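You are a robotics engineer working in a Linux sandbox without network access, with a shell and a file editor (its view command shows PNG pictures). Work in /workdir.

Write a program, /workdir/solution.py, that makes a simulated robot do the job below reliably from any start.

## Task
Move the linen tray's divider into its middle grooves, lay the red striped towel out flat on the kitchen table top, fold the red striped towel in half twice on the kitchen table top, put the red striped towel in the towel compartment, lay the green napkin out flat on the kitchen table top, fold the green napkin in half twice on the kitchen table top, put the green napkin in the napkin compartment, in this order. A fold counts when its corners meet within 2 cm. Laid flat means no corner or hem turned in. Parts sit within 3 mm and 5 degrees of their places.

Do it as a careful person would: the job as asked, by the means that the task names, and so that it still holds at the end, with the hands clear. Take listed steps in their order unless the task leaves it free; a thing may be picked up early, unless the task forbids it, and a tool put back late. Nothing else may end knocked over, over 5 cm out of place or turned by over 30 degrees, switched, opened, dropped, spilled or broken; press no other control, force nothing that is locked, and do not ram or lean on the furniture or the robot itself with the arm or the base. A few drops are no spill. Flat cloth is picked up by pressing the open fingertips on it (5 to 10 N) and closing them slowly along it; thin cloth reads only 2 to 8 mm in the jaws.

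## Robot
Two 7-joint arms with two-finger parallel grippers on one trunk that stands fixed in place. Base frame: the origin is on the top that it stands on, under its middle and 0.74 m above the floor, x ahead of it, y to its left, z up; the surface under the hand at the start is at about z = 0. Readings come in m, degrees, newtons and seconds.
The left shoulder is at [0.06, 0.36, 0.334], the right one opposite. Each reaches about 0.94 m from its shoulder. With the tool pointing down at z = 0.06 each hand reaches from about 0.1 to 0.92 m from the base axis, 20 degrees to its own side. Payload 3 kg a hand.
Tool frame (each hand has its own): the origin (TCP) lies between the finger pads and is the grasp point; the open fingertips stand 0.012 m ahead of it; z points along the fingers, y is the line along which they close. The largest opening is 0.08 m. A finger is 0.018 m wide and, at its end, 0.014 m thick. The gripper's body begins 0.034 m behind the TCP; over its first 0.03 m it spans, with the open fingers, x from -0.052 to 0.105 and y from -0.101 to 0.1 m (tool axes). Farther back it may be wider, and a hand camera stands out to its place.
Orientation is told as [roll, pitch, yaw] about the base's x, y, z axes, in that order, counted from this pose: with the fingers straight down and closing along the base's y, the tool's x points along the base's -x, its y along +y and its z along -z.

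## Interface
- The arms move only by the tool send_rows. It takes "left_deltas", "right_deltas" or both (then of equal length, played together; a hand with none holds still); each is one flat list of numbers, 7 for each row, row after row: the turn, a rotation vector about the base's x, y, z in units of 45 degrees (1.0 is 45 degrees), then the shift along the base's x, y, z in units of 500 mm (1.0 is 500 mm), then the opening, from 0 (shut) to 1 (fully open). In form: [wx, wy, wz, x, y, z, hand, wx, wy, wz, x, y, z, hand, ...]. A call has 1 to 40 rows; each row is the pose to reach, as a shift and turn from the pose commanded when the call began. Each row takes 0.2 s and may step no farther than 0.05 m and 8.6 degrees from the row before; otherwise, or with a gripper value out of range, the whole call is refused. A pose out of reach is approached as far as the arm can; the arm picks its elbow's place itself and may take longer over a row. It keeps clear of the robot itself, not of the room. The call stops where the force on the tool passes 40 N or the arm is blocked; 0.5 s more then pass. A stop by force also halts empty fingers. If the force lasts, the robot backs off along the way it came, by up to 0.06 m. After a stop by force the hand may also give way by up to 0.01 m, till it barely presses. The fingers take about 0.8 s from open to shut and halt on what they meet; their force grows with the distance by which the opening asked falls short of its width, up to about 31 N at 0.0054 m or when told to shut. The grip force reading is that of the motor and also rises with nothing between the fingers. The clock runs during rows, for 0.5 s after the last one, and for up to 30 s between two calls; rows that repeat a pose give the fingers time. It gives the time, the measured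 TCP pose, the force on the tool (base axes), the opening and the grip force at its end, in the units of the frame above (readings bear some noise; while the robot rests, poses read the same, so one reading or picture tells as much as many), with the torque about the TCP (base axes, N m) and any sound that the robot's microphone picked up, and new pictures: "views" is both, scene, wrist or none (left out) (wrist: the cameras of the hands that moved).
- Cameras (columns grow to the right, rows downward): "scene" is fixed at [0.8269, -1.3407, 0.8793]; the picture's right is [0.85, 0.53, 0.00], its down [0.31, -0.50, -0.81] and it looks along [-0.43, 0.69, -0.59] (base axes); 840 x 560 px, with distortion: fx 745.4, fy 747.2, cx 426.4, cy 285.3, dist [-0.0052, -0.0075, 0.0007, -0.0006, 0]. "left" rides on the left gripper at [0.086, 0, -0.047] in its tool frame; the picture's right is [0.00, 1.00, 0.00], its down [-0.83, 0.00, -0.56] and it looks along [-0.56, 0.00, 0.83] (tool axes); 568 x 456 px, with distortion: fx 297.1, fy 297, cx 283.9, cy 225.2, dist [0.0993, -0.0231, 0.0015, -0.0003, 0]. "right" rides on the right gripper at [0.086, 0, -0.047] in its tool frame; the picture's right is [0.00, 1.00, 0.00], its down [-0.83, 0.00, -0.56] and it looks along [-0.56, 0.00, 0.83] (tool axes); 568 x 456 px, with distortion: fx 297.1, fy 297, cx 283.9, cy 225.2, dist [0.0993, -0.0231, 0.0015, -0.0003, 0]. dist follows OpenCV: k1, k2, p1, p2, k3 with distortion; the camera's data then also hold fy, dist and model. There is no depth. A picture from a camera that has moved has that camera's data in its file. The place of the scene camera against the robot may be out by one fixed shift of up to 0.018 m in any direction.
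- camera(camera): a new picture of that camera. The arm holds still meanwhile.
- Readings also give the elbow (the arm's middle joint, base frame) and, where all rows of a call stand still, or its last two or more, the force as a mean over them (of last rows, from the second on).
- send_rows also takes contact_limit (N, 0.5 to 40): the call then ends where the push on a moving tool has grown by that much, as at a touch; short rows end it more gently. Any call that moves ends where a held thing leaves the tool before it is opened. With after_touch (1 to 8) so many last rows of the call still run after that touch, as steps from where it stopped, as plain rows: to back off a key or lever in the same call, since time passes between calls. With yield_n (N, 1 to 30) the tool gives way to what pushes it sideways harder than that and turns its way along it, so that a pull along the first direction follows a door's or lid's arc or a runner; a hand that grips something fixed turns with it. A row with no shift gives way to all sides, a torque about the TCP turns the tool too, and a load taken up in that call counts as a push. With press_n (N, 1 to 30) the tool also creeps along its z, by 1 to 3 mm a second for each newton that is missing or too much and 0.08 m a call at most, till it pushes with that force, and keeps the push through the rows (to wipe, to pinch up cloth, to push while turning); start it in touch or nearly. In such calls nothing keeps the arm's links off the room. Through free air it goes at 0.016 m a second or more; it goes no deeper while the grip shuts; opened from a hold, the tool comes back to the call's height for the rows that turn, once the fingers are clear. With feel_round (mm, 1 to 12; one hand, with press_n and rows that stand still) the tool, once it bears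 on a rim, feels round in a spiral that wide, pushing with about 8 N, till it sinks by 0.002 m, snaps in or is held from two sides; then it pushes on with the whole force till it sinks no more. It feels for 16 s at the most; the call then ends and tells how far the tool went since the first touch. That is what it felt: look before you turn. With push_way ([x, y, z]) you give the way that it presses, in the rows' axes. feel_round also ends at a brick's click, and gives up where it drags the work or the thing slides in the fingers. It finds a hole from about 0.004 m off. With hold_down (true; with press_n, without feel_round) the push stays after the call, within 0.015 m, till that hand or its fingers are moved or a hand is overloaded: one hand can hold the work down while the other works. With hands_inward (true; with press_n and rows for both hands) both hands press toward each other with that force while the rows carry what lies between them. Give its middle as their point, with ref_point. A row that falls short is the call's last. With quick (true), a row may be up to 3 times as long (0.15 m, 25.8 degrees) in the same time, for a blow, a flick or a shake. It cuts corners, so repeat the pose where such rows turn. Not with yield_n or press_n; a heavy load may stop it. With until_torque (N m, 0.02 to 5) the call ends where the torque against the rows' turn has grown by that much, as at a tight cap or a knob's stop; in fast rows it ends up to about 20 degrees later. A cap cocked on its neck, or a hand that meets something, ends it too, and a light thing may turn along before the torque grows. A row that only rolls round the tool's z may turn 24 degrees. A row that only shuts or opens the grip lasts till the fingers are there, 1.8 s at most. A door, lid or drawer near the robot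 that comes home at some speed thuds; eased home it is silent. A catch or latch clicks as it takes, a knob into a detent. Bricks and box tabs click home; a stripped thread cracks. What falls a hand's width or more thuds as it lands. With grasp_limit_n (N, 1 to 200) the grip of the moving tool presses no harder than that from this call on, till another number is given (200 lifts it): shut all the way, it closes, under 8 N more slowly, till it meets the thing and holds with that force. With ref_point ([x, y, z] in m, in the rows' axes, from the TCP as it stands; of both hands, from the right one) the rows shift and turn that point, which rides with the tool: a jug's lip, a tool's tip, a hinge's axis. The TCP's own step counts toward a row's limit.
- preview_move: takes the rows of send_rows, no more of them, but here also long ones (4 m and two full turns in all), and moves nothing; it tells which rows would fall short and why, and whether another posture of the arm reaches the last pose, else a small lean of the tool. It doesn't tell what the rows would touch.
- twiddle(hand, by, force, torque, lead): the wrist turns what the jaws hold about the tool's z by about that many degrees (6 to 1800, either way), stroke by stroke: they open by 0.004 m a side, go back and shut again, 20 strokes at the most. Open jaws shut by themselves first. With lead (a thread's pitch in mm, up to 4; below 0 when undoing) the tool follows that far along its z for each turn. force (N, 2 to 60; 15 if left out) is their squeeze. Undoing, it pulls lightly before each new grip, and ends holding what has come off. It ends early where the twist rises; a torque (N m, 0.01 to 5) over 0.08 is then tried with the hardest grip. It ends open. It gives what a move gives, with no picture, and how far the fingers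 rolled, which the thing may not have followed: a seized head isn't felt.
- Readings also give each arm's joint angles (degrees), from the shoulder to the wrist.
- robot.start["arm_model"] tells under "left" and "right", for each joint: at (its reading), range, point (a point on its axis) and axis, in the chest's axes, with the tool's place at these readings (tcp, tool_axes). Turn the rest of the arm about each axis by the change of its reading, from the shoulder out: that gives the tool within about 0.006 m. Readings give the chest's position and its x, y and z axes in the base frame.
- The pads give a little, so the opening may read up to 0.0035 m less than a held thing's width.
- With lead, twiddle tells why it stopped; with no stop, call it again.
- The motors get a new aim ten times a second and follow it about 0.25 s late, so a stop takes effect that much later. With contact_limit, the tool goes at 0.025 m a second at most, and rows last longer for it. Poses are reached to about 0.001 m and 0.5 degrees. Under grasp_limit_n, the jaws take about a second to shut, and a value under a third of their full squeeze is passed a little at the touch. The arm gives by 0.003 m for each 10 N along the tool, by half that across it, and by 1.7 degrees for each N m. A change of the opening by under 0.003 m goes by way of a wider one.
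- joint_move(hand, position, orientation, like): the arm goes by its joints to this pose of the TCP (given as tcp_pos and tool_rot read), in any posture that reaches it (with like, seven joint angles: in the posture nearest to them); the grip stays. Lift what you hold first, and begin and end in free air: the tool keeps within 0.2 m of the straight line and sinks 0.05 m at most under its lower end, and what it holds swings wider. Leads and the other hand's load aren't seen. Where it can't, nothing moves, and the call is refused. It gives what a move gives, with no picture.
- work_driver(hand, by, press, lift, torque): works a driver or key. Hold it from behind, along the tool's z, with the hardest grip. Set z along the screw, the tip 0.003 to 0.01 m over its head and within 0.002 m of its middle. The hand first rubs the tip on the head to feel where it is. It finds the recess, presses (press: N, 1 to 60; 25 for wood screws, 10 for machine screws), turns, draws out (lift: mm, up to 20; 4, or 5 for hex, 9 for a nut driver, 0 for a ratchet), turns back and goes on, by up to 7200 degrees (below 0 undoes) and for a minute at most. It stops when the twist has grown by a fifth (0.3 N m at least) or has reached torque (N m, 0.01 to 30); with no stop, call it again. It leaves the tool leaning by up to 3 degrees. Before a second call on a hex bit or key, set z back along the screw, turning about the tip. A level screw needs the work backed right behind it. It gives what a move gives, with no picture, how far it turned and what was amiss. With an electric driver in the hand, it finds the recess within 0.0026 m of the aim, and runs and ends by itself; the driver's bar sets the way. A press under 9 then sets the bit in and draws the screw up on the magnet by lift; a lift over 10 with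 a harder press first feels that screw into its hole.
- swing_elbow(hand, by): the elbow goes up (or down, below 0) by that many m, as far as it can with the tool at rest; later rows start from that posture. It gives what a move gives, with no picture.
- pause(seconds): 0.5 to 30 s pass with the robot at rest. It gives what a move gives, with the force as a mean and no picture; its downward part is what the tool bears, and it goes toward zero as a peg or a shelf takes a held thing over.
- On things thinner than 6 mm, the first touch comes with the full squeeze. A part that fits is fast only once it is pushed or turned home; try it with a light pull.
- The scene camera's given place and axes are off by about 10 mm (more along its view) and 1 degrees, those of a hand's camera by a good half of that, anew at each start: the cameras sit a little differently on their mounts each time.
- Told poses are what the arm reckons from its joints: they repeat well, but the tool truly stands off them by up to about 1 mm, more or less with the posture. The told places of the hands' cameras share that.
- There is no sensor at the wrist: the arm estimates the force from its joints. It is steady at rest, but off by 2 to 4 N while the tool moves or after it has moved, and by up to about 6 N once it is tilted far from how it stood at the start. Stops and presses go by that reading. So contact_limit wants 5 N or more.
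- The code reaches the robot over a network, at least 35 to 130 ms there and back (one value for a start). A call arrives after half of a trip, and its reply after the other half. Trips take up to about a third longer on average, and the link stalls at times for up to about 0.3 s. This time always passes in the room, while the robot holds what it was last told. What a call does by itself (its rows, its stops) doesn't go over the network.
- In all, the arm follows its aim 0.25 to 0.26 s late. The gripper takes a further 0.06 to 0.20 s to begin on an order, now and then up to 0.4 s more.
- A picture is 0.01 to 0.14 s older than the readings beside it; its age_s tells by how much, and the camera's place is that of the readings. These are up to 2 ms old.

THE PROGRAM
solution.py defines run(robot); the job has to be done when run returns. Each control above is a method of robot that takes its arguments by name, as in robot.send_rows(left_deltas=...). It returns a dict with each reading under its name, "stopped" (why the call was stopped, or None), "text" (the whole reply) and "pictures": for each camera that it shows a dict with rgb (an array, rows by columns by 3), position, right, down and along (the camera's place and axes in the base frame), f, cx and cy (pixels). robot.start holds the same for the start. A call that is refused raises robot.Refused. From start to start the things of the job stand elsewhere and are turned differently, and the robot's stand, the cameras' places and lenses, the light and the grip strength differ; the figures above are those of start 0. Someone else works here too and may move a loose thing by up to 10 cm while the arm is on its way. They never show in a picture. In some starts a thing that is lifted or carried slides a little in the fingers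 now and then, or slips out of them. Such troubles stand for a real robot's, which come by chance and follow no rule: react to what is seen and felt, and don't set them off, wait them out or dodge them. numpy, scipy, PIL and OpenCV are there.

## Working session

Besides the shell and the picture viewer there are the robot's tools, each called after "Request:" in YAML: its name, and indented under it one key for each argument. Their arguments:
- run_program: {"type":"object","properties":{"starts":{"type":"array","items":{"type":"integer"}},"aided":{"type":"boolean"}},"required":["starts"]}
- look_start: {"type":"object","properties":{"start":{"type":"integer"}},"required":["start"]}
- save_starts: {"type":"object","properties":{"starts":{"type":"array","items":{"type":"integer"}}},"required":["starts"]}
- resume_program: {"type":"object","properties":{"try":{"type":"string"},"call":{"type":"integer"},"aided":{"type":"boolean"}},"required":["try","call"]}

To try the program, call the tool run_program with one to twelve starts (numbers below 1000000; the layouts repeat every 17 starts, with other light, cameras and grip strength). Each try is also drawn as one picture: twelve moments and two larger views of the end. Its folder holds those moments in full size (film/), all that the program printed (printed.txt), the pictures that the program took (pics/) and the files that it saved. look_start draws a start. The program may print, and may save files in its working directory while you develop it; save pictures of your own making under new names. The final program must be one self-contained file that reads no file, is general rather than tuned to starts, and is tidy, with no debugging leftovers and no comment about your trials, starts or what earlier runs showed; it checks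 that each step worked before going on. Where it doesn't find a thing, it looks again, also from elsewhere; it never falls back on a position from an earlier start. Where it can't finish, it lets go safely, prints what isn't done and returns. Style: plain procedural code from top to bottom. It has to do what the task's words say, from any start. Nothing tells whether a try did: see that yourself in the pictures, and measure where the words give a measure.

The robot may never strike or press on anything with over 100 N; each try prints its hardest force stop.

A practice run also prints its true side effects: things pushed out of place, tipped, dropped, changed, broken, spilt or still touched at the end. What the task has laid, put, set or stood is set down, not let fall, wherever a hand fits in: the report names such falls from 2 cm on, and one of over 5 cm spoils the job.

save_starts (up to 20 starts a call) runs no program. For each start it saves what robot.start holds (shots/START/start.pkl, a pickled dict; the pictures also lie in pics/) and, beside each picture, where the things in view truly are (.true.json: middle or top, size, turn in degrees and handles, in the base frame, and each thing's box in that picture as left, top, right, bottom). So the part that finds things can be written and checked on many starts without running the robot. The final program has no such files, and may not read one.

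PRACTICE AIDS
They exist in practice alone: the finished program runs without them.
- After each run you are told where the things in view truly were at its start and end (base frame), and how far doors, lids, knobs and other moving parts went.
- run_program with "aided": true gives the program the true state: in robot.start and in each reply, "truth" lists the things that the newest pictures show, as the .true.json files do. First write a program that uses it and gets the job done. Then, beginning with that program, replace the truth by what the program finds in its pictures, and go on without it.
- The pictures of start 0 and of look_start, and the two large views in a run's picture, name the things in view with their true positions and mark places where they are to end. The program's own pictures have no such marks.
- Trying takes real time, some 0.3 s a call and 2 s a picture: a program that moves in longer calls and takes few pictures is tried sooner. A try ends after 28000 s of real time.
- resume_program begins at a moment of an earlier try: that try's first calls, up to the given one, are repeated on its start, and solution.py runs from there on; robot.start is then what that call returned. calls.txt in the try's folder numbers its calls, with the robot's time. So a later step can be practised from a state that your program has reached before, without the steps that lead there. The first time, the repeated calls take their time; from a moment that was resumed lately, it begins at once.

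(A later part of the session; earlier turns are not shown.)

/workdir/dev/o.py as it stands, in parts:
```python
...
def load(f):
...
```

```bash
cd /workdir; cat src/b_vision.py; cat src/c_room.py
```

```text
# ---------------------------------------------------------------- cameras

MM = 0.001


def remount(pic, fix):
    """The picture with its camera's place corrected by a turn and a shift in the camera's own axes."""
    return {**pic, 'axes': Rotation.from_rotvec(fix[:3]).as_matrix() @ pic['axes'],
            'position': pic['position'] + fix[3:] @ pic['axes']}


def picture(hand, tag=''):
    raw = call('camera', camera=hand)['pictures'][hand]
    pic = {'rgb': np.ascontiguousarray(raw['rgb']), 'hand': hand, 'opening': jaws(hand), 'tool': (tcp(hand), axes(hand)),
           'position': np.array(raw['position'], float),
           'axes': np.array([raw['right'], raw['down'], raw['along']], float),
           'lens': np.array([[raw['f'], 0, raw['cx']], [0, raw.get('fy', raw['f']), raw['cy']], [0, 0, 1]], float),
           'dist': np.array(raw.get('dist', np.zeros(5)), float)}
    pic = remount(pic, S['mount'][hand])
    dev_save(pic, tag)
    return pic


def pixels(pic, points):
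    q = (np.asarray(points, float) - pic['position']) @ pic['axes'].T
    depth = np.maximum(q[..., 2], 1e-3)
    x, y = q[..., 0] / depth, q[..., 1] / depth
    k1, k2, p1, p2, k3 = pic['dist']
    r2 = x * x + y * y
    swell = 1 + r2 * (k1 + r2 * (k2 + r2 * k3))
    u = pic['lens'][0, 0] * (x * swell + 2 * p1 * x * y + p2 * (r2 + 2 * x * x)) + pic['lens'][0, 2]
    v = pic['lens'][1, 1] * (y * swell + p1 * (r2 + 2 * y * y) + 2 * p2 * x * y) + pic['lens'][1, 2]
    return np.where((r2 < 2.2)[..., None], np.stack([u, v], -1), -99.0)


def on_table(pic, uv):
    flat = cv2.undistortPoints(np.asarray(uv, float).reshape(-1, 1, 2), pic['lens'], pic['dist']).reshape(-1, 2)
    rays = np.c_[flat, np.ones(len(flat))] @ pic['axes']
    return (pic['position'] - rays * (pic['position'][2] / rays[:, 2:]))[:, :2]


def clear_of_fingers(pic):
    """The pixels that the hand's own fingers do not cover."""
    clear = np.ones(pic['rgb'].shape[:2], np.uint8)
    clear[:2] = clear[-2:] = clear[:, :2] = clear[:, -2:] = 0
    origin, turn = pic['tool']
    for side in (-1, 1):
        finger = np.array([(x, side * (pic['opening'] / 2 + y), z) for x in (-0.01, 0.01)
                           for y, z in ((-0.002, 0.0125), (0.014, 0.0125), (-0.001, -0.016), (0.012, -0.033), (0.023, -0.02), (0.027, -0.027))])
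        uv = pixels(pic, origin + finger @ turn.T)
        cv2.fillConvexPoly(clear, cv2.convexHull(uv[uv[:, 1] > 0].astype(np.int32)), 0)
    return clear


def redraw(pic, points):
    """The colours that the picture shows at a grid of points, and which of them it shows."""
    uv = pixels(pic, points).astype(np.float32)
    rgb = cv2.remap(pic['rgb'], uv, None, cv2.INTER_LINEAR).astype(np.float32)
    return rgb, cv2.remap(clear_of_fingers(pic), uv, None, cv2.INTER_NEAREST) > 0


def grid(box, z):
    """Points a millimetre apart in a level box (x from, x to, y from, y to): rows along x, columns along y."""
    x, y = np.meshgrid(np.arange(box[0], box[1], MM), np.arange(box[2], box[3], MM), indexing='ij')
    return np.stack([x, y, np.full_like(x, z)], -1)


def blur(image, sigma):
    return cv2.GaussianBlur(image.astype(np.float32), (0, 0), sigma)


def morph(mask, operation, size):
    disc = cv2.getStructuringElement(cv2.MORPH_ELLIPSE, (2 * size + 1, 2 * size + 1))
    return cv2.morphologyEx(mask.astype(np.uint8), operation, disc) > 0


def colours(rgb, sigma=0.9):
    """Hue in degrees, saturation and brightness."""
    rgb = blur(rgb, sigma)
    r, g, b = rgb[..., 0], rgb[..., 1], rgb[..., 2]
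    bright = np.maximum(np.maximum(r, g), b)
    hue = np.degrees(np.arctan2(np.sqrt(3) * (g - b), 2 * r - g - b))
    return hue, (bright - np.minimum(np.minimum(r, g), b)) / (bright + 1), bright


def wooden(pic, rgb):
    hue, saturation, bright = colours(rgb, 1.5)
    wood_hue, wood_saturation = S['wood'][pic['hand']]
    return (np.abs(hue - wood_hue + 1) < 5.5) & (saturation > wood_saturation - 0.17) & (bright > 25)


def learn_wood(pic, box):
    rgb, seen = redraw(pic, grid(box, 0))
    hue, saturation, _ = colours(rgb, 1.5)
    S['wood'][pic['hand']] = float(np.median(hue[seen])), float(np.median(saturation[seen]))


def grain(pic, box):
    rgb, seen = redraw(pic, grid(box, 0))
    light = np.log(rgb[..., 0] + rgb[..., 1] + 8)
    bare = morph(morph(wooden(pic, rgb), cv2.MORPH_CLOSE, 2) & seen, cv2.MORPH_ERODE, 5)
    return np.clip(blur(light, 1) - blur(light, 4), -0.06, 0.06), bare


def grain_matches(one, two, box, reach):
    """Where patches of the table's grain lie in two views, and how firmly each is fixed in each direction."""
    (first, bare_first), (second, bare_second) = one, two
    half, rim = 24, 24 + reach
    matches = []
    for i in range(rim, first.shape[0] - rim, 20):
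        for j in range(rim, first.shape[1] - rim, 20):
            patch = np.s_[i - half:i + half + 1, j - half:j + half + 1]
            if not (bare_first[patch].all() and bare_second[patch].all()):
                continue
            fit = cv2.matchTemplate(second[i - rim:i + rim + 1, j - rim:j + rim + 1], first[patch], cv2.TM_CCOEFF_NORMED)
            a, b = np.unravel_index(np.argmax(fit), fit.shape)
            if fit[a, b] < 0.6 or not (0 < a < 2 * reach and 0 < b < 2 * reach):
                continue
            n = fit[a - 1:a + 2, b - 1:b + 2]
            skew = (n[0, 0] + n[2, 2] - n[0, 2] - n[2, 0]) / 4
            peak = -np.array([[n[0, 1] + n[2, 1] - 2 * n[1, 1], skew], [skew, n[1, 0] + n[1, 2] - 2 * n[1, 1]]])
            firmness, directions = np.linalg.eigh(peak)
            if firmness[0] > 1e-3:
                shift = np.clip(np.linalg.solve(peak, [(n[2, 1] - n[0, 1]) / 2, (n[1, 2] - n[1, 0]) / 2]), -1, 1)
                p = np.array([box[0] + i * MM, box[2] + j * MM])
                matches.append((at(p, 0), at(p + (shift + [a - reach, b - reach]) * MM, 0),
                                (directions * np.sqrt(firmness / firmness[1])).T))
    return matches


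def mount_error(pics, box):
    """The correction of a hand camera's place that makes its views of the table's grain agree."""
    fix = np.zeros(6)
    for reach in (20, 5):
        fixed = [remount(pic, fix) for pic in pics]
        grains = [grain(pic, box) for pic in fixed]
        pairs = []
        for a in range(len(pics)):
            for b in range(a):
                matches = grain_matches(grains[a], grains[b], box, reach)
                if matches:
                    p, q, weight = map(np.array, zip(*matches))
                    pairs.append((pics[a], pixels(fixed[a], p), pics[b], pixels(fixed[b], q), weight))
        for scale in (4.0, 1.0, 0.4):
            fix = least_squares(disagreement, fix, args=(pairs,), loss='cauchy', f_scale=scale, x_scale=0.005).x
    log('mount', np.degrees(fix[:3]), fix[3:], [len(p[1]) for p in pairs], np.median(np.abs(disagreement(fix, pairs))))
    return fix


def disagreement(fix, pairs):
    gaps = [np.einsum('nij,nj->ni', weight, on_table(remount(one, fix), u) - on_table(remount(two, fix), v)).ravel()
            for one, u, two, v, weight in pairs]
    return np.concatenate(gaps + [0.04 * fix]) / MM


# ---------------------------------------------------------------- seeing cloth

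def dyed(pic, cloth, hue, saturation, bright):
    """Where the cloth's own colour shows."""
    wood_hue = S['wood'][pic['hand']][0]
    vivid = saturation * bright > 5
    if cloth == 'towel':
        return vivid & (hue < wood_hue - 12) & (hue > -35) & (saturation > 0.2)
    return vivid & (hue > wood_hue + 24) & (hue < 165) & (saturation > 0.12)


def over_table(p, margin=0.0):
    table = S['table']
    return (p[..., 0] < table['front'] - margin) & (p[..., 1] < table['left'] - margin) & (p[..., 1] > table['right'] + margin)


def see_cloth(pic, cloth, box, z=0.002):
    """The outline of the cloth as it lies in the box, or None."""
    points = grid(box, z)
    rgb, seen = redraw(pic, points)
    hue, saturation, bright = colours(rgb)
    colour = morph(seen & over_table(points, -0.08) & dyed(pic, cloth, hue, saturation, bright), cv2.MORPH_OPEN, 1)
    mask = colour
    if cloth == 'towel':
        stripes = seen & over_table(points, 0.003) & ~over_tray(points, 0.004) & morph(colour, cv2.MORPH_DILATE, 15)
        stripes &= (saturation < S['wood'][pic['hand']][1] - 0.2) & (bright > 45)
        mask = colour | morph(stripes, cv2.MORPH_OPEN, 1)
    mask = morph(mask, cv2.MORPH_CLOSE, 4)
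    contours = cv2.findContours(mask.astype(np.uint8), cv2.RETR_EXTERNAL, cv2.CHAIN_APPROX_NONE)[0]
    contour = max(contours, key=cv2.contourArea, default=None)
    if contour is None or cv2.contourArea(contour) < 400:
        return None
    mask = cv2.drawContours(np.zeros(mask.shape, np.uint8), [contour], -1, 1, -1) > 0
    cells = contour[:, 0, ::-1]
    unseen = morph(np.pad(~seen, 1, constant_values=True), cv2.MORPH_DILATE, 5)[1:-1, 1:-1]
    shape = {'box': box, 'mask': mask, 'colour': colour, 'area': mask.sum() * MM * MM, 'middle': points[mask].mean(0)[:2],
             'cut': unseen[cells[:, 0], cells[:, 1]].any(), 'unseen': unseen, 'outline': evenly(cells * MM + [box[0], box[2]])}
    shape['corners'] = corners_of(shape)
    return shape


def evenly(loop):
    """A closed line, counterclockwise, with its points a millimetre apart."""
    if np.sum(loop[:, 0] * np.roll(loop[:, 1], -1) - loop[:, 1] * np.roll(loop[:, 0], -1)) < 0:
        loop = loop[::-1]
    loop = (np.roll(loop, 1, 0) + loop + np.roll(loop, -1, 0)) / 3
    loop = np.r_[loop, loop[:1]]
    run = np.r_[0, np.cumsum(np.linalg.norm(np.diff(loop, axis=0), axis=1))]
    marks = np.arange(0, run[-1], MM)
    return np.c_[np.interp(marks, run, loop[:, 0]), np.interp(marks, run, loop[:, 1])]


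def lookup(shape, layer, p):
    cell = np.round((np.asarray(p) - [shape['box'][0], shape['box'][2]]) / MM).astype(int)
    return layer[np.clip(cell[..., 0], 0, layer.shape[0] - 1), np.clip(cell[..., 1], 0, layer.shape[1] - 1)]


def line_through(points):
    """A point of the best line, its direction from the first point to the last, and the points' scatter about it."""
    middle = points.mean(0)
    direction = np.linalg.svd(points - middle, full_matrices=False)[2][0]
    direction *= np.sign(direction @ (points[-1] - points[0])) or 1
    return middle, direction, float(np.std((points - middle) @ across(direction)))


def crossing(p, d, q, e):
    sine = across(e) @ d
    return p + d * (across(e) @ (q - p)) / sine if abs(sine) > 0.05 else (p + q) / 2


def corners_of(shape):
    """The outline's jutting corners: place, the directions of both edges, angle, and how far from clean each is."""
    line = shape['outline']
    count = len(line)
    back, ahead = np.roll(line, 22, 0) - line, np.roll(line, -22, 0) - line
    angle = np.degrees(np.arctan2(back[:, 1], back[:, 0]) - np.arctan2(ahead[:, 1], ahead[:, 0])) % 360
    corners = []
    for k in np.flatnonzero(angle < 135):
        if np.argmin(angle[np.arange(k - 15, k + 16) % count]) != 15 or lookup(shape, shape['unseen'], line[k]):
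            continue
        p, d, rough_back = line_through(line[(k - np.arange(7, 40)) % count])
        q, e, rough_ahead = line_through(line[(k + np.arange(7, 40)) % count])
        point = crossing(p, d, q, e)
        blunt = np.linalg.norm(line - point, axis=1).min()
        opening = (heading(d) - heading(e)) % 360
        corners.append({'at': point if blunt < 0.008 else line[k], 'index': k, 'back': d, 'ahead': e, 'angle': opening,
                        'flaw': abs(opening - 90) / 25 + blunt / 0.012 + (rough_back + rough_ahead) / 0.004})
    return corners


def rectangle_of(shape):
    """The four corners of the outline's rectangle (near right, far right, far left, near left) and how well it fits."""
    line = shape['outline']
    quad = cv2.boxPoints(cv2.minAreaRect((line / MM).astype(np.float32))).astype(float) * MM
    quad = quad[np.argsort([wrap(heading(p - quad.mean(0))) for p in quad])]
    sides = []
    for a, b in zip(quad, np.roll(quad, -1, 0)):
        along, inward = (line - a) @ unit(b - a), (line - a) @ across(unit(b - a))
        near = line[(inward < 0.03) & (along > 0.15 * gap(a, b)) & (along < 0.85 * gap(a, b))]
        sides.append(line_through(near)[:2] if len(near) > 10 else (a, unit(b - a)))
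    quad = np.array([crossing(*sides[k - 1], *sides[k]) for k in range(4)])
    missing = [np.linalg.norm(line - p, axis=1).min() for p in quad]
    inside = [cv2.pointPolygonTest((quad / MM).astype(np.float32), tuple(p / MM), True) * MM for p in line[::4]]
    return {'quad': quad, 'missing': np.array(missing), 'stray': float(np.abs(inside).max()),
            'depth': (gap(quad[0], quad[1]) + gap(quad[2], quad[3])) / 2,
            'length': (gap(quad[1], quad[2]) + gap(quad[3], quad[0])) / 2}


def stripe_directions(shape):
    """The direction in which the towel's stripes run at each place of its outline's box."""
    inner = morph(shape['mask'], cv2.MORPH_ERODE, 6)
    dx, dy = np.gradient(blur(shape['colour'], 2.0))
    return np.degrees(np.arctan2(blur(2 * dx * dy * inner, 12), blur((dx * dx - dy * dy) * inner, 12))) / 2 + 90


def hanging_end(pic, cloth, top):
    """The height of the lowest point of a cloth that hangs from top, or None."""
    sideways = at(across(unit(top[:2] - pic['position'][:2])), 0)
    z, offset = np.meshgrid(np.arange(top[2] - 0.08, 0, -MM), np.arange(-0.17, 0.17, MM), indexing='ij')
    rgb, seen = redraw(pic, at(top, 0) + offset[..., None] * sideways + z[..., None] * UP)
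    mask = morph(seen & dyed(pic, cloth, *colours(rgb, 1.2)), cv2.MORPH_OPEN, 1)
    count, labels = cv2.connectedComponents(morph(mask, cv2.MORPH_DILATE, 10 if cloth == 'towel' else 4).astype(np.uint8))
    sizes = np.bincount(labels[mask], minlength=count)
    return float(z[mask & (labels == np.argmax(sizes))].min()) if sizes.max() > 1200 else None


# ---------------------------------------------------------------- seeing the table and the tray

TRAY_LENGTH, TRAY_WIDTH, TRAY_WALL, TRAY_RIM, TRAY_FLOOR = 0.424, 0.276, 0.011, 0.055, 0.006
DIVIDER_TOP = 0.084


def table_edge(pic, box, axis):
    """Where an edge of the table crosses a box: its x (axis 0) or its y (axis 1)."""
    rgb, seen = redraw(pic, grid(box, 0))
    hue, saturation, _ = colours(rgb)
    pale = np.ma.median(np.ma.array(hue / 10 - saturation / 0.2, mask=~seen), axis=1 - axis)
    wood = np.ma.array(wooden(pic, rgb), mask=~seen).mean(axis=1 - axis)
    inner, outer = (np.s_[:-6], np.s_[6:]) if box[2 * axis] > 0 else (np.s_[6:], np.s_[:-6])
    step = (np.ma.minimum(pale[outer] - pale[inner], 3) * wood[inner] * (1 - wood[outer])).filled(0)
    if step.max() < 0.1:
        raise Trouble('an edge of the table was not found')
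    return box[2 * axis] + (np.argmax(step) + 3) * MM


def in_tray(tray, along, sideways, z):
    """Points given in the tray's own axes."""
    along, sideways, z = np.broadcast_arrays(along, sideways, z)
    xy = tray['middle'] + along[..., None] * tray['along'] + sideways[..., None] * across(tray['along'])
    return np.concatenate([xy, z[..., None]], -1)


def over_tray(p, margin=0.0):
    d = np.asarray(p)[..., :2] - S['tray']['middle']
    along = S['tray']['along']
    return (np.abs(d @ along) < TRAY_LENGTH / 2 + margin) & (np.abs(d @ across(along)) < TRAY_WIDTH / 2 + margin)


def lightness(pic, points):
    rgb, seen = redraw(pic, points)
    return np.log(rgb[..., 1] + 6), seen


def rim_fit(pic, middle, angle, reach, cell):
    """The best place near middle for the tray's rim, a light band on all four sides, at one angle, and how well it fits."""
    tray = {'middle': middle, 'along': toward(angle)}
    m, n, r, w = [int(round(size / cell)) for size in (TRAY_LENGTH / 2, TRAY_WIDTH / 2, reach, TRAY_WALL)]
    i, j = np.ogrid[-m - r - 4:m + r + 5, -n - r - 4:n + r + 5]
    light, seen = lightness(pic, in_tray(tray, i * cell, j * cell, TRAY_RIM))
    di, dj = [np.clip(d * MM / cell, -0.03, 0.03) * morph(seen, cv2.MORPH_ERODE, 3) for d in np.gradient(blur(light, 1))]
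    di, dj = cv2.blur(di.astype(np.float32), (2 * n + 1, 1)), cv2.blur(dj.astype(np.float32), (1, 2 * m + 1))
    i, j = np.ogrid[m + 4:m + 2 * r + 5, n + 4:n + 2 * r + 5]
    sides = [di[i - m, j] - di[i - m + w, j], di[i + m - w, j] - di[i + m, j],
             dj[i, j - n] - dj[i, j - n + w], dj[i, j + n - w] - dj[i, j + n]]
    fit = blur(np.prod(np.maximum(sides, 0.001), axis=0) ** 0.25, 0.7) / 0.06
    a, b = np.unravel_index(np.argmax(fit), fit.shape)
    return float(fit[a, b]), angle, in_tray(tray, (a - r) * cell, (b - r) * cell, 0.0)[:2]


def see_tray(pic):
    """The tray's middle and its long direction, or None."""
    fit, angle, middle = max((rim_fit(pic, pic['position'][:2], a, 0.16, 2 * MM) for a in range(-44, 45, 2)), key=lambda f: f[0])
    fit, angle, middle = max((rim_fit(pic, middle, angle + a, 0.006, MM) for a in np.arange(-2, 2.1, 0.25)), key=lambda f: f[0])
    log('tray', fit, angle, middle)
    return {'middle': middle, 'along': toward(angle)} if fit > 0.35 else None


def trough(values, offsets, width):
    """The offset of the trough that runs through a grid of values (a row for each offset), and its depth."""
    profile = np.median(values, axis=1)
    cells = int(width / (offsets[1] - offsets[0]))
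    smooth = np.convolve(profile, np.ones(cells) / cells, 'same')
    contrast = np.minimum(np.roll(smooth, cells), np.roll(smooth, -cells)) - smooth
    k = 2 * cells + np.argmax(contrast[2 * cells:-2 * cells])
    near = np.s_[k - cells:k + cells + 1]
    weight = np.clip((smooth[k] + contrast[k] - profile[near]) / max(contrast[k], 1e-3) - 0.3, 1e-6, 0.4)
    return float(weight @ offsets[near] / weight.sum()), float(contrast[k])


def see_grooves(pic, tray):
    """The tray's place, refined on its pair of middle grooves; None if they do not show."""
    offsets = np.arange(-0.03, 0.03, 0.00025)
    ends = []
    for side in (-1, 1):
        wall = side * (TRAY_WIDTH / 2 - 0.009)
        light, _ = lightness(pic, in_tray(tray, offsets[:, None], wall, np.linspace(0.025, 0.05, 12)))
        offset, contrast = trough(light, offsets, 0.007)
        log('groove', offset, contrast)
        if contrast < 0.12:
            return None
        ends.append(in_tray(tray, offset, wall, 0.0)[:2])
    return {'middle': (ends[0] + ends[1]) / 2, 'along': -across(unit(ends[1] - ends[0]))}


def see_divider(pic, tray):
    """Roughly how far along the tray the divider stands: where it is much redder than the tray."""
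    offsets = np.arange(-TRAY_LENGTH / 2, TRAY_LENGTH / 2, MM)
    rgb, _ = redraw(pic, in_tray(tray, offsets[:, None], np.linspace(-0.1, 0.1, 40), DIVIDER_TOP - 0.004))
    hue = np.median(colours(rgb)[0], axis=1)
    brown = np.flatnonzero(hue < 0.6 * hue.min() + 0.4 * np.median(hue))
    log('divider', offsets[brown[[0, -1]]], np.median(hue) - hue.min())
    if np.median(hue) - hue.min() < 5:
        return None
    eye = (pic['position'][:2] - tray['middle']) @ tray['along']
    ends = offsets[brown[[0, -1]]] + [0.003, -0.003]
    return float(ends[np.argmax(np.abs(ends - eye))])


def see_divider_edge(pic, tray, rough):
    """From straight above: how far along the tray the divider's top edge is, or None."""
    offsets = np.arange(rough - 0.025, rough + 0.025, 0.00025)
    rgb, _ = redraw(pic, in_tray(tray, offsets[:, None], np.linspace(-0.04, 0.04, 40), DIVIDER_TOP))
    offset, contrast = trough(colours(rgb)[0], offsets, 0.006)
    log('divider edge', offset, contrast)
    return offset if contrast > 3 else None


def word_match(ink, word):
    """How much a patch of ink, with its line running along the rows, looks like a word."""
    page = cv2.putText(np.zeros((90, 400), np.uint8), word, (10, 70), cv2.FONT_HERSHEY_SIMPLEX, 2, 255, 7)
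    x, y, w, h = cv2.boundingRect(page)
    page = blur(cv2.resize(page[y:y + h, x:x + w], ink.shape[::-1], interpolation=cv2.INTER_AREA), 1.5)
    return max(np.corrcoef(blur(ink, 1.5).ravel(), view.ravel())[0, 1] for view in (page, page[::-1, ::-1]))


def read_labels(pic, tray):
    """For each cloth, the half of the tray that bears its label: 1 for the far one, -1 for the near one."""
    votes = 0
    for half in (-1, 1):
        along, sideways = np.meshgrid(half * 0.055 + np.arange(-0.04, 0.04, MM), np.arange(-0.11, 0.11, MM), indexing='ij')
        light = blur(lightness(pic, in_tray(tray, along, sideways, TRAY_FLOOR))[0], 0.7)
        ink = cv2.morphologyEx(light, cv2.MORPH_BLACKHAT, np.ones((9, 9), np.uint8))
        x, y, w, h = cv2.boundingRect(morph(ink > 0.4 * np.percentile(ink, 98), cv2.MORPH_OPEN, 1).astype(np.uint8))
        ink = np.minimum(ink[y:y + h, x:x + w], 0.6 * np.percentile(ink, 98))
        votes += half * (word_match(ink, 'TOWELS') - word_match(ink, 'NAPKINS'))
        log('label', half, w, h, word_match(ink, 'TOWELS'), word_match(ink, 'NAPKINS'))
    return {'towel': 1 if votes > 0 else -1, 'napkin': -1 if votes > 0 else 1}
```

```bash
cd /workdir/dev; ls; cat f.py; cat o.py; cat s.py; cat l.py; cat kin.py; cat ed.py; ls ../runs/014 ../runs/014/7 | head -120
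```

```text
base.py
cal_test.py
chroma.py
dry.py
e1.py
e2.py
e3.py
e4.py
ed.py
f.py
g.py
kin.py
l.py
lib.py
mont.py
o.py
off.py
s.py
see.py
t1.py
x1.py
x2.py
x3.py
xb.py
import o,sys,glob,numpy as np
from o import *
# fold quality table from the find pictures: f.py run
run=int(sys.argv[1]); lo=float(sys.argv[2]) if len(sys.argv)>2 else 0
for k in range(17):
    fs=sorted(glob.glob(f'/workdir/runs/{run:03d}_start{k}/s*.pkl')); prev=''
    for f in fs:
        tag=f.split('_')[-1][:-4]
        if tag=='find' and prev=='lefthung':
            d=load(f)
            for cloth in('towel','napkin'):
                c,op=truth(cloth)
                if op is None or c[:,1].min()<0.03: continue
                sh=see_cloth(d['pic'],cloth,box_round(bench(),0.33)); r=rectangle_of(sh)
                Dm=np.linalg.norm(c[:,None]-c[None],axis=2)*1000
                g=min([(max(Dm[0,1],Dm[2,3]),(Dm[0,1],Dm[2,3])),(max(Dm[0,3],Dm[1,2]),(Dm[0,3],Dm[1,2]))])[1] if op>0.4 else (Dm.max(),)
                print(k,f.split('/')[-1][:4],cloth[0],op,'gap',np.round(g).astype(int).tolist(),'LxD',round(r['length']*1000),round(r['depth']*1000),'miss',np.round(r['missing']*1000).astype(int).tolist(),'stray',round(r['stray']*1000),(c*1000).astype(int).tolist().__str__().replace(' ',''))
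        if tag!='hover': prev=f.split('_')[-2]+tag
import kin, sys, pickle, glob, os, numpy as np, cv2
for _f in sorted(glob.glob('/workdir/src/[a-z]_*.py')): exec(compile(open(_f).read(), _f, 'exec'))
D['quiet'] = True
S.update(table=dict(front=0.608, left=0.536, right=-0.90), tray=dict(middle=np.array([0.353, -0.097]), along=np.array([1.0, 0]), length=0.424, width=0.276), wood={}, mount={})
def load(f):
    d = pickle.load(open(f, 'rb')); d['hand'] = h = f.split('/')[-1].split('_')[1]; s = f.split('/')[-2].split('start')[-1]
    d['pic']['rgb'] = np.ascontiguousarray(cv2.imdecode(d['png'], 1)[:, :, ::-1])
    if 'S' in d: S.update(d['S']); S['now'] = d['now']
    elif h != 'scene':
        raw = d['pic']; S['now'] = d['now'] = d['last']
        def conv(raw, L): return {'rgb': raw['rgb'], 'hand': h, 'opening': L[h + '_gripper_width'], 'tool': (np.array(L[h + '_tcp_pos']), kin.rot(*L[h + '_tool_rot'])), 'position': raw['position'], 'axes': np.array([raw['right'], raw['down'], raw['along']]), 'lens': np.array([[raw['f'], 0, raw['cx']], [0, raw['fy'], raw['cy']], [0, 0, 1]]), 'dist': raw['dist']}
        d['pic'] = remount(conv(raw, d['now']), np.load(f'/workdir/tmp/fix_{s}_{h}.npy'))
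        c = pickle.load(open(sorted(glob.glob(os.path.dirname(f) + f'/s*_{h}_cal.pkl'))[0], 'rb')); c['pic']['rgb'] = np.ascontiguousarray(cv2.imdecode(c['png'], 1)[:, :, ::-1])
        learn_wood(conv(c['pic'], c['last']), (0.25, 0.55, 0.1, 0.45) if h == 'left' else (0.3, 0.55, -0.55, -0.3))
    D['truth'] = d['truth']
    return d
def sheet(ims, cols, labels=None, W=None, out='/workdir/tmp/m.jpg'):
    ims = [np.ascontiguousarray(np.clip(i, 0, 255).astype(np.uint8)) for i in ims]
    if W: ims = [cv2.resize(i, (W, int(i.shape[0] * W / i.shape[1])), interpolation=cv2.INTER_AREA if W < i.shape[1] else cv2.INTER_CUBIC) for i in ims]
    for i, l in zip(ims, labels or []): cv2.putText(i, l, (4, 14), 0, 0.45, (0, 255, 255), 1)
    H = max(i.shape[0] for i in ims); Wd = max(i.shape[1] for i in ims)
    ims = [np.pad(i, ((0, H - i.shape[0] + 2), (0, Wd - i.shape[1] + 2), (0, 0))) for i in ims]
    while len(ims) % cols: ims.append(ims[0] * 0)
    cv2.imwrite(out, np.vstack([np.hstack(ims[r:r + cols]) for r in range(0, len(ims), cols)])[:, :, ::-1], [cv2.IMWRITE_JPEG_QUALITY, 90])
def lab(f): return f.split('/')[-2].split('start')[-1] + ' ' + f.split('/')[-1][1:-4]
def px(p, box): return (int(round((p[1] - box[2]) / MM)), int(round((p[0] - box[0]) / MM)))
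def drawn(d, box, seg=True):
    rgb = np.ascontiguousarray(redraw(d['pic'], grid(box, 0.002))[0].astype(np.uint8))
    for cloth in ('towel', 'napkin'):
        sh = see_cloth(d['pic'], cloth, box) if seg else None
        if sh:
            cv2.polylines(rgb, [np.array([px(p, box) for p in sh['outline']])], True, (0, 255, 255), 1)
            for c in sh['corners']:
                cv2.circle(rgb, px(c['at'], box), 7, (255, 255, 0), 1); cv2.putText(rgb, f"{c['flaw']:.1f}", tuple(np.add(px(c['at'], box), (7, -5)).tolist()), 0, 0.55, (255, 255, 0), 1)
        for p in truth(cloth)[0]: cv2.circle(rgb, px(p, box), 3, (0, 80, 255) if p[2] < 0.02 else (255, 0, 255), -1)
    return rgb
BOXES = {'B': (0.17, 0.65, 0.0, 0.6), 'A': (0.0, 0.65, -0.93, -0.4), 'T': (0.1, 0.6, -0.28, 0.1)}
if __name__ == '__main__':
    mode, cols, Wd = sys.argv[1], int(sys.argv[2]), int(sys.argv[3]); fs = sys.argv[4:]
    sheet([load(f)['pic']['rgb'] if mode == 'raw' else drawn(load(f), BOXES[mode.upper()], mode.isupper()) for f in fs], cols, [lab(f) for f in fs], Wd)
import re,sys
# compact story: s.py run starts
run=sys.argv[1]
for k in sys.argv[2].split(','):
    t=open(f'/workdir/runs/{int(run):03d}_start{k}/log.txt').read()
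    t=re.sub(r'\n(?!\[\d+s )',' ',t); t=re.sub(r'\s{2,}',' ',t); t=t.replace('np.float64','').replace(', ',',')
    out=[]
    for l in t.split('\n'):
        m=re.match(r'\[\d+s (\d+)\.\d c(\d+)\] +(.*)',l)
        if not m: continue
        c,n,b=m.groups(); w=b.split(' ')
        f=lambda x:x.replace('0.','.')
        if w[0]=='lane': out.append(re.sub("[{}']",'',b[5:])[:90]+'\n ')
        elif w[0]=='SEAT': out.append('seat:'+w[-1])
        elif w[0]=='PINCH': out.append(w[2]+re.search(r' w(\S+)',b).group(1).replace('0.00','').replace('0.0','X') if w[1]=='ok' else w[2]+'miss')
        elif w[0]=='STATE': out.append(f'\n  {c}s[{w[1][0]} {w[-1]}]')
        elif w[0]=='HANG': out.append('hang'+f(w[1][:5]))
        elif w[0] in('HEM','NEXT'): out.append(w[0].lower()+w[1][:3]+({'True':'far','False':'near'}.get(w[2],'') if w[0]=='HEM' else ''))
        elif w[0]=='edge' and w[1]=='spot': out.append('e'+w[2][:3])
        elif w[0]=='TAUT': out.append('T'+f(w[1][:5]))
        elif w[0]=='TROUBLE': out.append('!'+re.sub(r' [LR] \[.*','',b[8:])[:70]+'!')
        elif w[0]=='!!' and 'as much as' not in b: out.append('('+('reach:'+re.sub(r'.*can: ','',b)[:60] if 'out of reach' in b else '40N' if 'at 40 N' in b else b[3:75])+')')
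        elif w[0]=='Traceback': out.append('TB '+b[-50:])
        elif w[0] in('FOLD','TWO','PLOW','CARRY','PUT','STOWED','FETCH','RESHUT','hung','OUT','SLID'): out.append(w[0] if w[0]!='RESHUT' else '*')
        elif w[0].isupper() and w[0] not in('RECT','SPAN'): out.append(f(b[:40]))
    L=' '.join(out).split('\n'); o2=[]; prev=None
    for l in L:
        key=re.sub(r'[\d.]+','',l)
        if key==prev and '!' in l: o2[-1]+='+'
        elif l.strip(): o2.append(l.replace('stopped in row','row').replace('the arm was blocked (arm near the other','BLOCKED').replace('the arm would meet','meet').replace('the held thing left the tool','LEFT TOOL'))
        prev=key
    print('==',k,'\n'.join(o2))
import re,sys
# usage: l.py run starts(comma) include-regex [width]
run=sys.argv[1]; inc=sys.argv[3]; W=int(sys.argv[4]) if len(sys.argv)>4 else 220
for k in sys.argv[2].split(','):
    t=open(f'/workdir/runs/{int(run):03d}_start{k}/log.txt').read()
    t=re.sub(r'\n(?!\[\d+s )',' ',t); t=re.sub(r'\s{2,}',' ',t); t=t.replace('np.float64','').replace('array','').replace(', ',',').replace(' ,',',').replace('0.','.')
    print('==',k)
    for l in t.split('\n'):
        if re.search(inc,l): print(re.sub(r'^\[\d+s ','[',l)[:W])
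import numpy as np, pickle
from scipy.spatial.transform import Rotation as Rot
from scipy.optimize import least_squares
M = pickle.load(open('/workdir/shots/0/start.pkl','rb'))['arm_model']
R0 = np.diag([-1.0, 1.0, -1.0])
def rot(roll=0, pitch=0, yaw=0): return Rot.from_euler('xyz', [roll, pitch, yaw], degrees=True).as_matrix() @ R0
def lean(R, d, a):
    ax = np.array([np.sin(np.radians(d)), -np.cos(np.radians(d)), 0])
    return Rot.from_rotvec(ax * np.radians(a)).as_matrix() @ R
def rodr(a, t):
    K = np.array([[0,-a[2],a[1]],[a[2],0,-a[0]],[-a[1],a[0],0]])
    return np.eye(3)+np.sin(t)*K+(1-np.cos(t))*K@K
def fk(h, q):
    m = M[h]; R = np.eye(3); t = np.array([0,0,0.334]); P=[]; A=[]
    for i in range(7):
        a = np.array(m['axis'][i]); a=a/np.linalg.norm(a); p = np.array(m['point'][i])
        P.append(R@p+t); A.append(R@a)
        Ri = rodr(a, np.radians(q[i]-m['at'][i]))
        t = t + R@(p - Ri@p); R = R@Ri
    return R@np.array(m['tcp'])+t, R@np.array(m['tool_axes']).T, np.array(P), np.array(A)
def ik(h, p, R, q0=None, w3=0.02):
    lo, hi = np.array(M[h]['range']).T
    if q0 is None:
        az = np.degrees(np.arctan2(p[1]-(0.36 if h=='left' else -0.36), p[0]-0.06)); s = -1 if h=='left' else 1
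        yaw = Rot.from_matrix(R@R0).as_euler('xyz',degrees=True)[2]
        q7 = (s*(az-yaw)+225)%360-225
        q0 = np.array([s*az, 10, 0, 120, 0, 50, q7])
    q0 = np.clip(q0, lo+1, hi-1)
    def f(q):
        pp, RR, _, _ = fk(h, q)
        return np.r_[(pp-p)*1000, np.degrees(Rot.from_matrix(RR@R.T).as_rotvec())*3, w3*(q-q0)]
    r = least_squares(f, q0, bounds=(lo, hi))
    return r.x, np.linalg.norm(r.fun[:6])
def caps(h, q):
    p, R, P, A = fk(h, q); x,y,z = R.T
    sh, j3, el, wr = P[0], P[2], P[3], P[4]
    f = A[4]*np.sign(A[4]@(wr-el)); back = wr - f*0.384
    return [('base', sh-[0,0,0.33], sh, 0.07), ('sh', sh-A[1]*0.06, sh+A[1]*0.06, 0.065), ('upper', sh, j3, 0.06), ('el', el-A[3]*0.06, el+A[3]*0.06, 0.06),
            ('fore', back+f*0.04, wr, 0.058), ('wr', wr-A[5]*0.05, wr+A[5]*0.05, 0.052), ('l7', p-z*0.265, p-z*0.11, 0.046),
            ('hand', p-z*0.065-y*0.072, p-z*0.065+y*0.072, 0.033), ('cam', p-z*0.06-x*0.035, p-z*0.055+x*0.09, 0.02), ('fing', p, p-z*0.04, 0.015)]
def segd(a,b,c,d):
    s = np.linspace(0,1,15)[:,None]
    return np.linalg.norm((a+s*(b-a))[:,None]-(c+s*(d-c))[None],axis=2).min()
def gap(ql, qr):
    return min((round(segd(a[1],a[2],b[1],b[2])-a[3]-b[3],3), a[0], b[0]) for a in caps('left',ql) for b in caps('right',qr))
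def back(h,q): return min(min(c[1][0],c[2][0])-c[3] for c in caps(h,q))
def test(L, Rr):
    out=''
    if L: ql,el = ik('left', np.array(L[0]), L[1]); out+=f'L err {el:.0f} q {np.round(ql)} back {back("left",ql):.2f} '
    if Rr: qr,er = ik('right', np.array(Rr[0]), Rr[1]); out+=f'R err {er:.0f} q {np.round(qr)} back {back("right",qr):.2f} '
    if L and Rr: out+=str(gap(ql,qr))
    print(out)
if __name__=='__main__':
    print(back('right',[-41.1, -51.0, -21.3, 168.1, -21.0, 55.4, 31.4]), back('right',[-40.7, -54.5, -18.9, 170.0, -19.9, 57.5, 33.2]), back('right',M['right']['at']))
    print(gap([94.2, -84.8, -58.2, 135.6, -64.4, 121.6, 22.1],[10.2, 16.1, 54.1, 98.3, -40.4, 14.4, 30.0]))
    print(fk('right',[10.2, 16.1, 54.1, 98.3, -40.4, 14.4, 30.0])[0])
    for r in [0.24,0.26,0.28,0.3,0.34,0.38]:
        for z in [0.014,0.1,0.2,0.3,0.4,0.55]:
            print(r,z,end=' '); test(([0.06+r*0.9,0.36+r*0.436,z],rot(0,0,-90)),None)
class F:
    def __init__(s,name): s.p='/workdir/src/'+name; s.t=open(s.p).read()
    def sub(s,a,b):
        assert s.t.count(a)==1,(s.t.count(a),a)
        s.t=s.t.replace(a,b); return s
    def span(s,a,b,new):
        i=s.t.index(a); j=s.t.index(b,i) if b else len(s.t)
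        s.t=s.t[:i]+new+s.t[j:]; return s
    def __enter__(s): return s
    def __exit__(s,e,*a):
        if e is None: open(s.p,'w').write(s.t)ls: cannot access '../runs/014': No such file or directory
ls: cannot access '../runs/014/7': No such file or directory
```

```bash
cd /workdir/dev; python l.py 14 1,2,3,4,6,7,8,9,10,11 'TWO|FOLD hung|PLOW|PUT' 330 | sed 's/F\[[^]]*\]//g; s/q\[[^]]*\]//g' | cut -c1-260 | head -90; python -c "import mujoco" 2>&1 | tail -1; nproc; which gcc cc g++ clang
```

```text
== 1
[272.0 c131] FOLD hung L [.579,.11,.197] [0,0,180]  w.0021 g42  R [.284,.108,.196] [24,0,0]  w.0018 g41  [[.278,.093,.038],[.592,.103,.048],[.589,.114,.037],[.277,.148,.044]]
[299.9 c147] TWO .05 8 6 .0021 [[.296,.143,.008],[.569,.155,.015],[.58,.162,.001],[.289,.192,.001]]
[327.6 c155] TWO .08 10 8 .0023 [[.328,.118,.007],[.548,.142,.015],[.561,.149,.001],[.311,.168,.001]]
[341.8 c163] TWO .06 20 6 .0021 [[.318,.123,.007],[.53,.145,.015],[.568,.159,.004],[.307,.172,.001]]
[361.6 c171] TWO .08 20 8 .003 [[.335,.112,.007],[.528,.147,.015],[.554,.157,.003],[.316,.163,.001]]
[378.4 c178] TWO .065 12 7 .0023 [[.329,.109,.008],[.535,.152,.015],[.558,.164,.003],[.307,.166,.001]]
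== 2
[24.6 c125] FOLD hung L [.579,.112,.249] [0,0,179]  w.0025 g38  R [.294,.11,.248] [24,0,0]  w.0025 g27  [[.589,.113,.037],[.287,.1,.034],[.282,.137,.044],[.585,.114,.045]]
[272.7 c142] TWO .08 10 8 .004 [[.546,.142,.001],[.326,.145,.003],[.292,.181,.001],[.543,.155,.003]]
== 3
== 4
== 6
[33.5 c171] FOLD hung L [.58,.112,.249] [0,0,-179]  w.0025 g31  R [.296,.11,.248] [24,0,0]  w.0025 g36  [[.592,.124,.035],[.292,.155,.05],[.284,.102,.035],[.587,.117,.043]]
[362.9 c188] TWO .05 8 6 .0025 [[.584,.164,.004],[.308,.205,.001],[.302,.15,.001],[.567,.155,.012]]
[374.4 c195] TWO .08 10 8 .0039 [[.564,.155,.004],[.322,.198,.001],[.324,.143,.003],[.542,.146,.012]]
[384.7 c201] FOLD hung L [.376,.348,.193] [-11,0,-89]  w.0022 g36  R [.375,.161,.189] [11,0,90]  w.0039 g36  [[.383,.154,.039],[.375,.181,.048],[.345,.138,.064],[.382,.147,.064]]
== 7
[209.5 c109] FOLD hung L [.578,.111,.196] [0,0,179]  w.0021 g30  R [.283,.109,.195] [25,0,0]  w.0021 g19  [[.278,.096,.04],[.594,.098,.041],[.593,.106,.035],[.279,.136,.051]]
[236.3 c125] TWO .05 8 6 .0025 [[.3,.146,.019],[.574,.146,.001],[.575,.148,.001],[.303,.178,.001]]
[252.0 c132] TWO .08 10 8 .0036 [[.329,.131,.017],[.548,.136,.001],[.551,.138,.001],[.322,.165,.001]]
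[264.1 c138] FOLD hung L [.369,.289,.199] [-11,-5,-89]  w.0025 g28  R [.368,.16,.194] [12,-4,89]  w.0034 g41  [[.36,.127,.067],[.386,.145,.054],[.381,.142,.053],[.369,.152,.056]]
[315.4 c170] PLOW .0032 .0038 [[.443,.115,.014],[.43,.128,.001],[.426,.127,.002],[.423,.144,.002]]
[327.5 c175] PUT L [.189,.003,.033] [0,-5,-90]  w.0032 g41  R [.189,-.126,.033] [11,-4,89]  w.0036 g41  [[.266,-.136,.007],[.317,-.127,.007],[.315,-.131,.007],[.3,-.119,.011]]
[557.7 c295] FOLD hung L [.578,.11,.249] [0,0,179]  w.0023 g41  R [.294,.109,.248] [24,0,0]  w.0025 g37  [[.594,.108,.037],[.29,.105,.035],[.278,.134,.046],[.578,.098,.051]]
[595.5 c313] TWO .05 8 6 .0021 [[.547,.124,.001],[.309,.149,.004],[.28,.188,.003],[.571,.159,.001]]
[613.8 c321] TWO .08 10 8 .0027 [[.509,.116,.001],[.34,.135,.002],[.305,.171,.003],[.547,.148,.001]]
[631.0 c329] TWO .06 20 6 .0029 [[.54,.123,.003],[.331,.134,.004],[.298,.174,.003],[.565,.156,.001]]
[649.4 c337] TWO .08 20 8 .0027 [[.533,.121,.002],[.352,.126,.004],[.316,.162,.003],[.557,.152,.001]]
[66.0 c344] TWO .065 12 7 .0124 [[.551,.126,.003],[.34,.133,.003],[.31,.165,.002],[.57,.158,.001]]
[678.5 c351] FOLD hung L [.373,.343,.192] [-11,-1,-89]  w.0019 g41  R [.373,.159,.189] [11,-1,89]  w.0038 g15  [[.377,.142,.03],[.352,.12,.09],[.345,.155,.042],[.376,.157,.039]]
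== 8
[424.2 c216] FOLD hung L [.58,.112,.249] [0,0,-179]  w.0024 g26  R [.299,.11,.25] [24,0,0]  w.0024 g23  [[.587,.117,.038],[.288,.101,.038],[.286,.135,.044],[.593,.12,.036]]
[458.4 c233] TWO .08 10 8 .0038 [[.547,.143,.001],[.333,.144,.003],[.304,.177,.001],[.55,.156,.001]]
[476.6 c240] FOLD hung L [.375,.348,.192] [-11,0,-90]  w.0021 g34  R [.375,.161,.19] [11,0,90]  w.0038 g34  [[.366,.143,.069],[.346,.139,.067],[.358,.177,.021],[.363,.153,.062]]
== 9
[432.9 c220] FOLD hung L [.577,.111,.195] [0,0,179]  w.0022 g23  R [.302,.109,.196] [24,0,0]  w.0029 g23  [[.298,.123,.039],[.589,.114,.054],[.577,.098,.021],[.284,.146,.069]]
[462.5 c236] TWO .08 10 8 .005 [[.323,.148,.001],[.561,.155,.001],[.54,.131,.003],[.328,.194,.0]]
[479.1 c244] FOLD hung L [.369,.288,.199] [-11,-4,-89]  w.0031 g23  R [.369,.161,.2] [11,-4,89]  w.0046 g23  [[.352,.135,.069],[.373,.142,.065],[.388,.123,.08],[.373,.175,.061]]
== 10
[221.3 c127] FOLD hung L [.579,.111,.248] [0,0,-179]  w.0026 g21  R [.295,.11,.249] [25,0,0]  w.0026 g28  [[.593,.117,.035],[.284,.15,.045],[.278,.104,.037],[.579,.123,.039]]
[257.3 c144] TWO .06 20 6 .0026 [[.587,.166,.001],[.285,.184,.001],[.301,.15,.002],[.564,.154,.001]]
[268.3 c151] TWO .08 20 8 .0152 [[.571,.159,.001],[.312,.171,.001],[.327,.141,.002],[.559,.152,.001]]
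[279.1 c157] FOLD hung L [.375,.343,.194] [-11,-1,-90]  w.002 g30  R [.375,.16,.194] [11,-1,89]  w.015 g27  [[.499,.342,.001],[.339,.281,.001],[.359,.126,.065],[.372,.159,.044]]
[612.5 c319] FOLD hung L [.579,.111,.249] [0,0,179]  w.0026 g24  R [.295,.109,.248] [24,0,0]  w.0024 g32  [[.605,.121,.04],[.314,.155,.045],[.257,.101,.077],[.56,.121,.044]]
[649.2 c336] TWO .06 20 6 .0024 [[.598,.195,.001],[.323,.171,.001],[.285,.164,.003],[.543,.158,.001]]
== 11
[213.6 c110] FOLD hung L [.579,.11,.197] [0,0,-179]  w.002 g18  R [.289,.109,.196] [24,0,0]  w.002 g27  [[.274,.096,.038],[.588,.113,.04],[.591,.114,.038],[.284,.127,.045]]
[249.0 c128] TWO .06 20 6 .0034 [[.312,.135,.006],[.569,.144,.002],[.569,.155,.001],[.305,.159,.012]]
[268.1 c136] FOLD hung L [.37,.286,.199] [-11,-5,-89]  w.0017 g39  R [.37,.16,.199] [12,-5,89]  w.0034 g40  [[.344,.127,.063],[.375,.157,.043],[.374,.158,.041],[.359,.157,.048]]
2which: no gcc in (/usr/local/sbin:/usr/local/bin:/usr/sbin:/usr/bin:/sbin:/bin)
which: no cc in (/usr/local/sbin:/usr/local/bin:/usr/sbin:/usr/bin:/sbin:/bin)
which: no g++ in (/usr/local/sbin:/usr/local/bin:/usr/sbin:/usr/bin:/sbin:/bin)
which: no clang in (/usr/local/sbin:/usr/local/bin:/usr/sbin:/usr/bin:/sbin:/bin)
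```

```bash
cd /workdir/dev; python f.py 14; ls ../runs/014_start6 | head -80 | tr '\n' ' '; python - <<'E'
import pickle,glob
d=pickle.load(open(sorted(glob.glob('/workdir/runs/014_start6/s*find*.pkl'))[-1],'rb'))
for t in d['truth']: print(t)
E
```

```text
1 s033 n 0.49 gap [41, 15] LxD 158 325 miss [2, 7, 0, 7] stray 7 [[272,159,7],[589,171,16],[590,170,1],[282,198,1]]
2 s032 t 0.51 gap [14, 24] LxD 216 318 miss [2, 2, 0, 4] stray 6 [[592,159,1],[275,169,4],[274,193,1],[587,172,3]]
6 s041 t 0.5 gap [12, 52] LxD 218 319 miss [5, 6, 0, 1] stray 10 [[592,168,1],[299,209,1],[278,162,7],[591,164,12]]
6 s047 t 0.28 gap [53] LxD 221 173 miss [15, 4, 8, 1] stray 14 [[445,155,1],[439,177,1],[452,137,25],[486,154,11]]
7 s029 n 0.49 gap [36, 2] LxD 160 327 miss [1, 5, 1, 1] stray 6 [[276,163,18],[596,163,1],[594,163,1],[285,194,1]]
7 s035 n 0.26 gap [32] LxD 167 163 miss [7, 0, 3, 12] stray 10 [[458,121,20],[455,129,1],[451,128,2],[446,145,2]]
7 s070 t 0.51 gap [19, 33] LxD 215 323 miss [13, 3, 2, 1] stray 15 [[597,159,4],[281,164,4],[272,196,3],[581,169,1]]
8 s049 t 0.51 gap [14, 24] LxD 217 318 miss [3, 4, 0, 2] stray 7 [[594,160,1],[280,169,4],[279,193,1],[594,174,1]]
8 s054 t 0.29 gap [66] LxD 222 181 miss [29, 10, 5, 6] stray 25 [[470,133,5],[456,133,8],[412,165,1],[461,145,2]]
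9 s047 n 0.48 gap [47, 32] LxD 159 312 miss [12, 11, 1, 8] stray 11 [[294,164,1],[596,179,2],[582,150,2],[298,211,1]]
9 s052 n 0.24 gap [63] LxD 168 150 miss [11, 7, 5, 7] stray 8 [[433,140,6],[448,147,2],[460,126,1],[447,188,2]]
10 s033 t 0.5 gap [14, 23] LxD 216 321 miss [2, 14, 1, 3] stray 10 [[595,168,1],[277,188,1],[272,166,2],[583,161,1]]
10 s039 t 0.34 gap [231] LxD 273 220 miss [64, 19, 28, 52] stray 66 [[517,349,1],[348,310,1],[445,130,9],[432,158,13]]
10 s068 t 0.5 gap [54, 51] LxD 210 335 miss [27, 17, 4, 5] stray 23 [[605,200,1],[310,175,1],[260,185,6],[564,165,1]]
11 s029 n 0.49 gap [24, 13] LxD 160 325 miss [5, 4, 0, 3] stray 6 [[273,161,3],[595,160,2],[595,173,1],[284,182,2]]
11 s034 n 0.27 gap [34] LxD 174 163 miss [10, 5, 4, 18] stray 14 [[438,125,8],[432,152,1],[428,157,2],[439,158,14]]
calls.txt film film.png log.txt pics printed.txt s001_left_cal.pkl s002_right_cal.pkl s003_left_cal.pkl s004_right_cal.pkl s005_left_cal.pkl s006_right_cal.pkl s007_right_edge.pkl s008_left_tray.pkl s009_right_find.pkl s010_right_find.pkl s011_right_hover.pkl s012_left_rough.pkl s013_left_trail.pkl s014_left_hover.pkl s015_right_diag.pkl s016_right_hover.pkl s017_right_hung.pkl s018_left_find.pkl s019_right_hover.pkl s020_left_rough.pkl s021_left_trail.pkl s022_left_hover.pkl s023_right_diag.pkl s024_right_hover.pkl s025_right_hung.pkl s026_left_find.pkl s027_right_hover.pkl s028_left_hover.pkl s029_left_find.pkl s030_right_hover.pkl s031_left_hover.pkl s032_right_out.pkl s033_right_edge.pkl s034_left_find.pkl s035_right_hover.pkl s036_left_hover.pkl s037_left_find.pkl s038_right_hover.pkl s039_left_hover.pkl s040_left_hung.pkl s041_left_find.pkl s042_right_hover.pkl s043_left_hover.pkl s044_right_two.pkl s045_right_two.pkl s046_left_hung.pkl s047_left_find.pkl s048_left_hover.pkl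 s049_right_rough.pkl s050_right_trail.pkl s051_right_hover.pkl s052_left_rough.pkl s053_left_trail.pkl s054_left_hover.pkl s055_right_diag.pkl s056_right_hover.pkl s057_right_hung.pkl s058_left_find.pkl s059_left_hover.pkl s060_right_rough.pkl s061_right_trail.pkl s062_right_hover.pkl s063_right_diag.pkl s064_right_hover.pkl s065_right_hung.pkl solution.py {'name': 'tray divider', 'centre': [0.243, -0.097, 0.045], 'size': [0.264, 0.006, 0.078], 'yaw': 90.0, 'tilt': 0, 'foot_top_z': [0.006, 0.084]}
{'name': 'red striped towel', 'centre': [0.371, 0.287, 0.008], 'corners': [[0.324, 0.534, 0.016], [0.324, 0.534, 0.016], [0.287, 0.083, 0.032], [0.551, 0.204, 0.008]], 'top_z': 0.036, 'own_corners': [[0.504, 0.348, 0.001], [0.327, 0.504, 0.005], [0.551, 0.204, 0.008], [0.336, 0.072, 0.036]], 'lies_open': 0.55}
{'name': 'towel compartment', 'top': [0.457, -0.097, 0.006], 'size': [0.254, 0.196], 'yaw': 90.0}
{'name': 'green napkin', 'centre': [0.451, -0.733, 0.02], 'corners': [[0.439, -0.629, 0.001], [0.429, -0.86, 0.014], [0.468, -0.877, 0.001], [0.467, -0.613, 0.001]], 'top_z': 0.061, 'own_corners': [[0.429, -0.718, 0.001], [0.467, -0.613, 0.001], [0.404, -0.693, 0.011], [0.468, -0.877, 0.001]], 'lies_open': 0.18}
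{'name': 'napkin compartment', 'top': [0.249, -0.097, 0.006], 'size': [0.254, 0.196], 'yaw': 90.0}
{'name': 'linen tray', 'centre': [0.353, -0.097, 0.028], 'size': [0.276, 0.424, 0.055], 'yaw': 90.0, 'tilt': 0, 'foot_top_z': [0.0, 0.055]}
```

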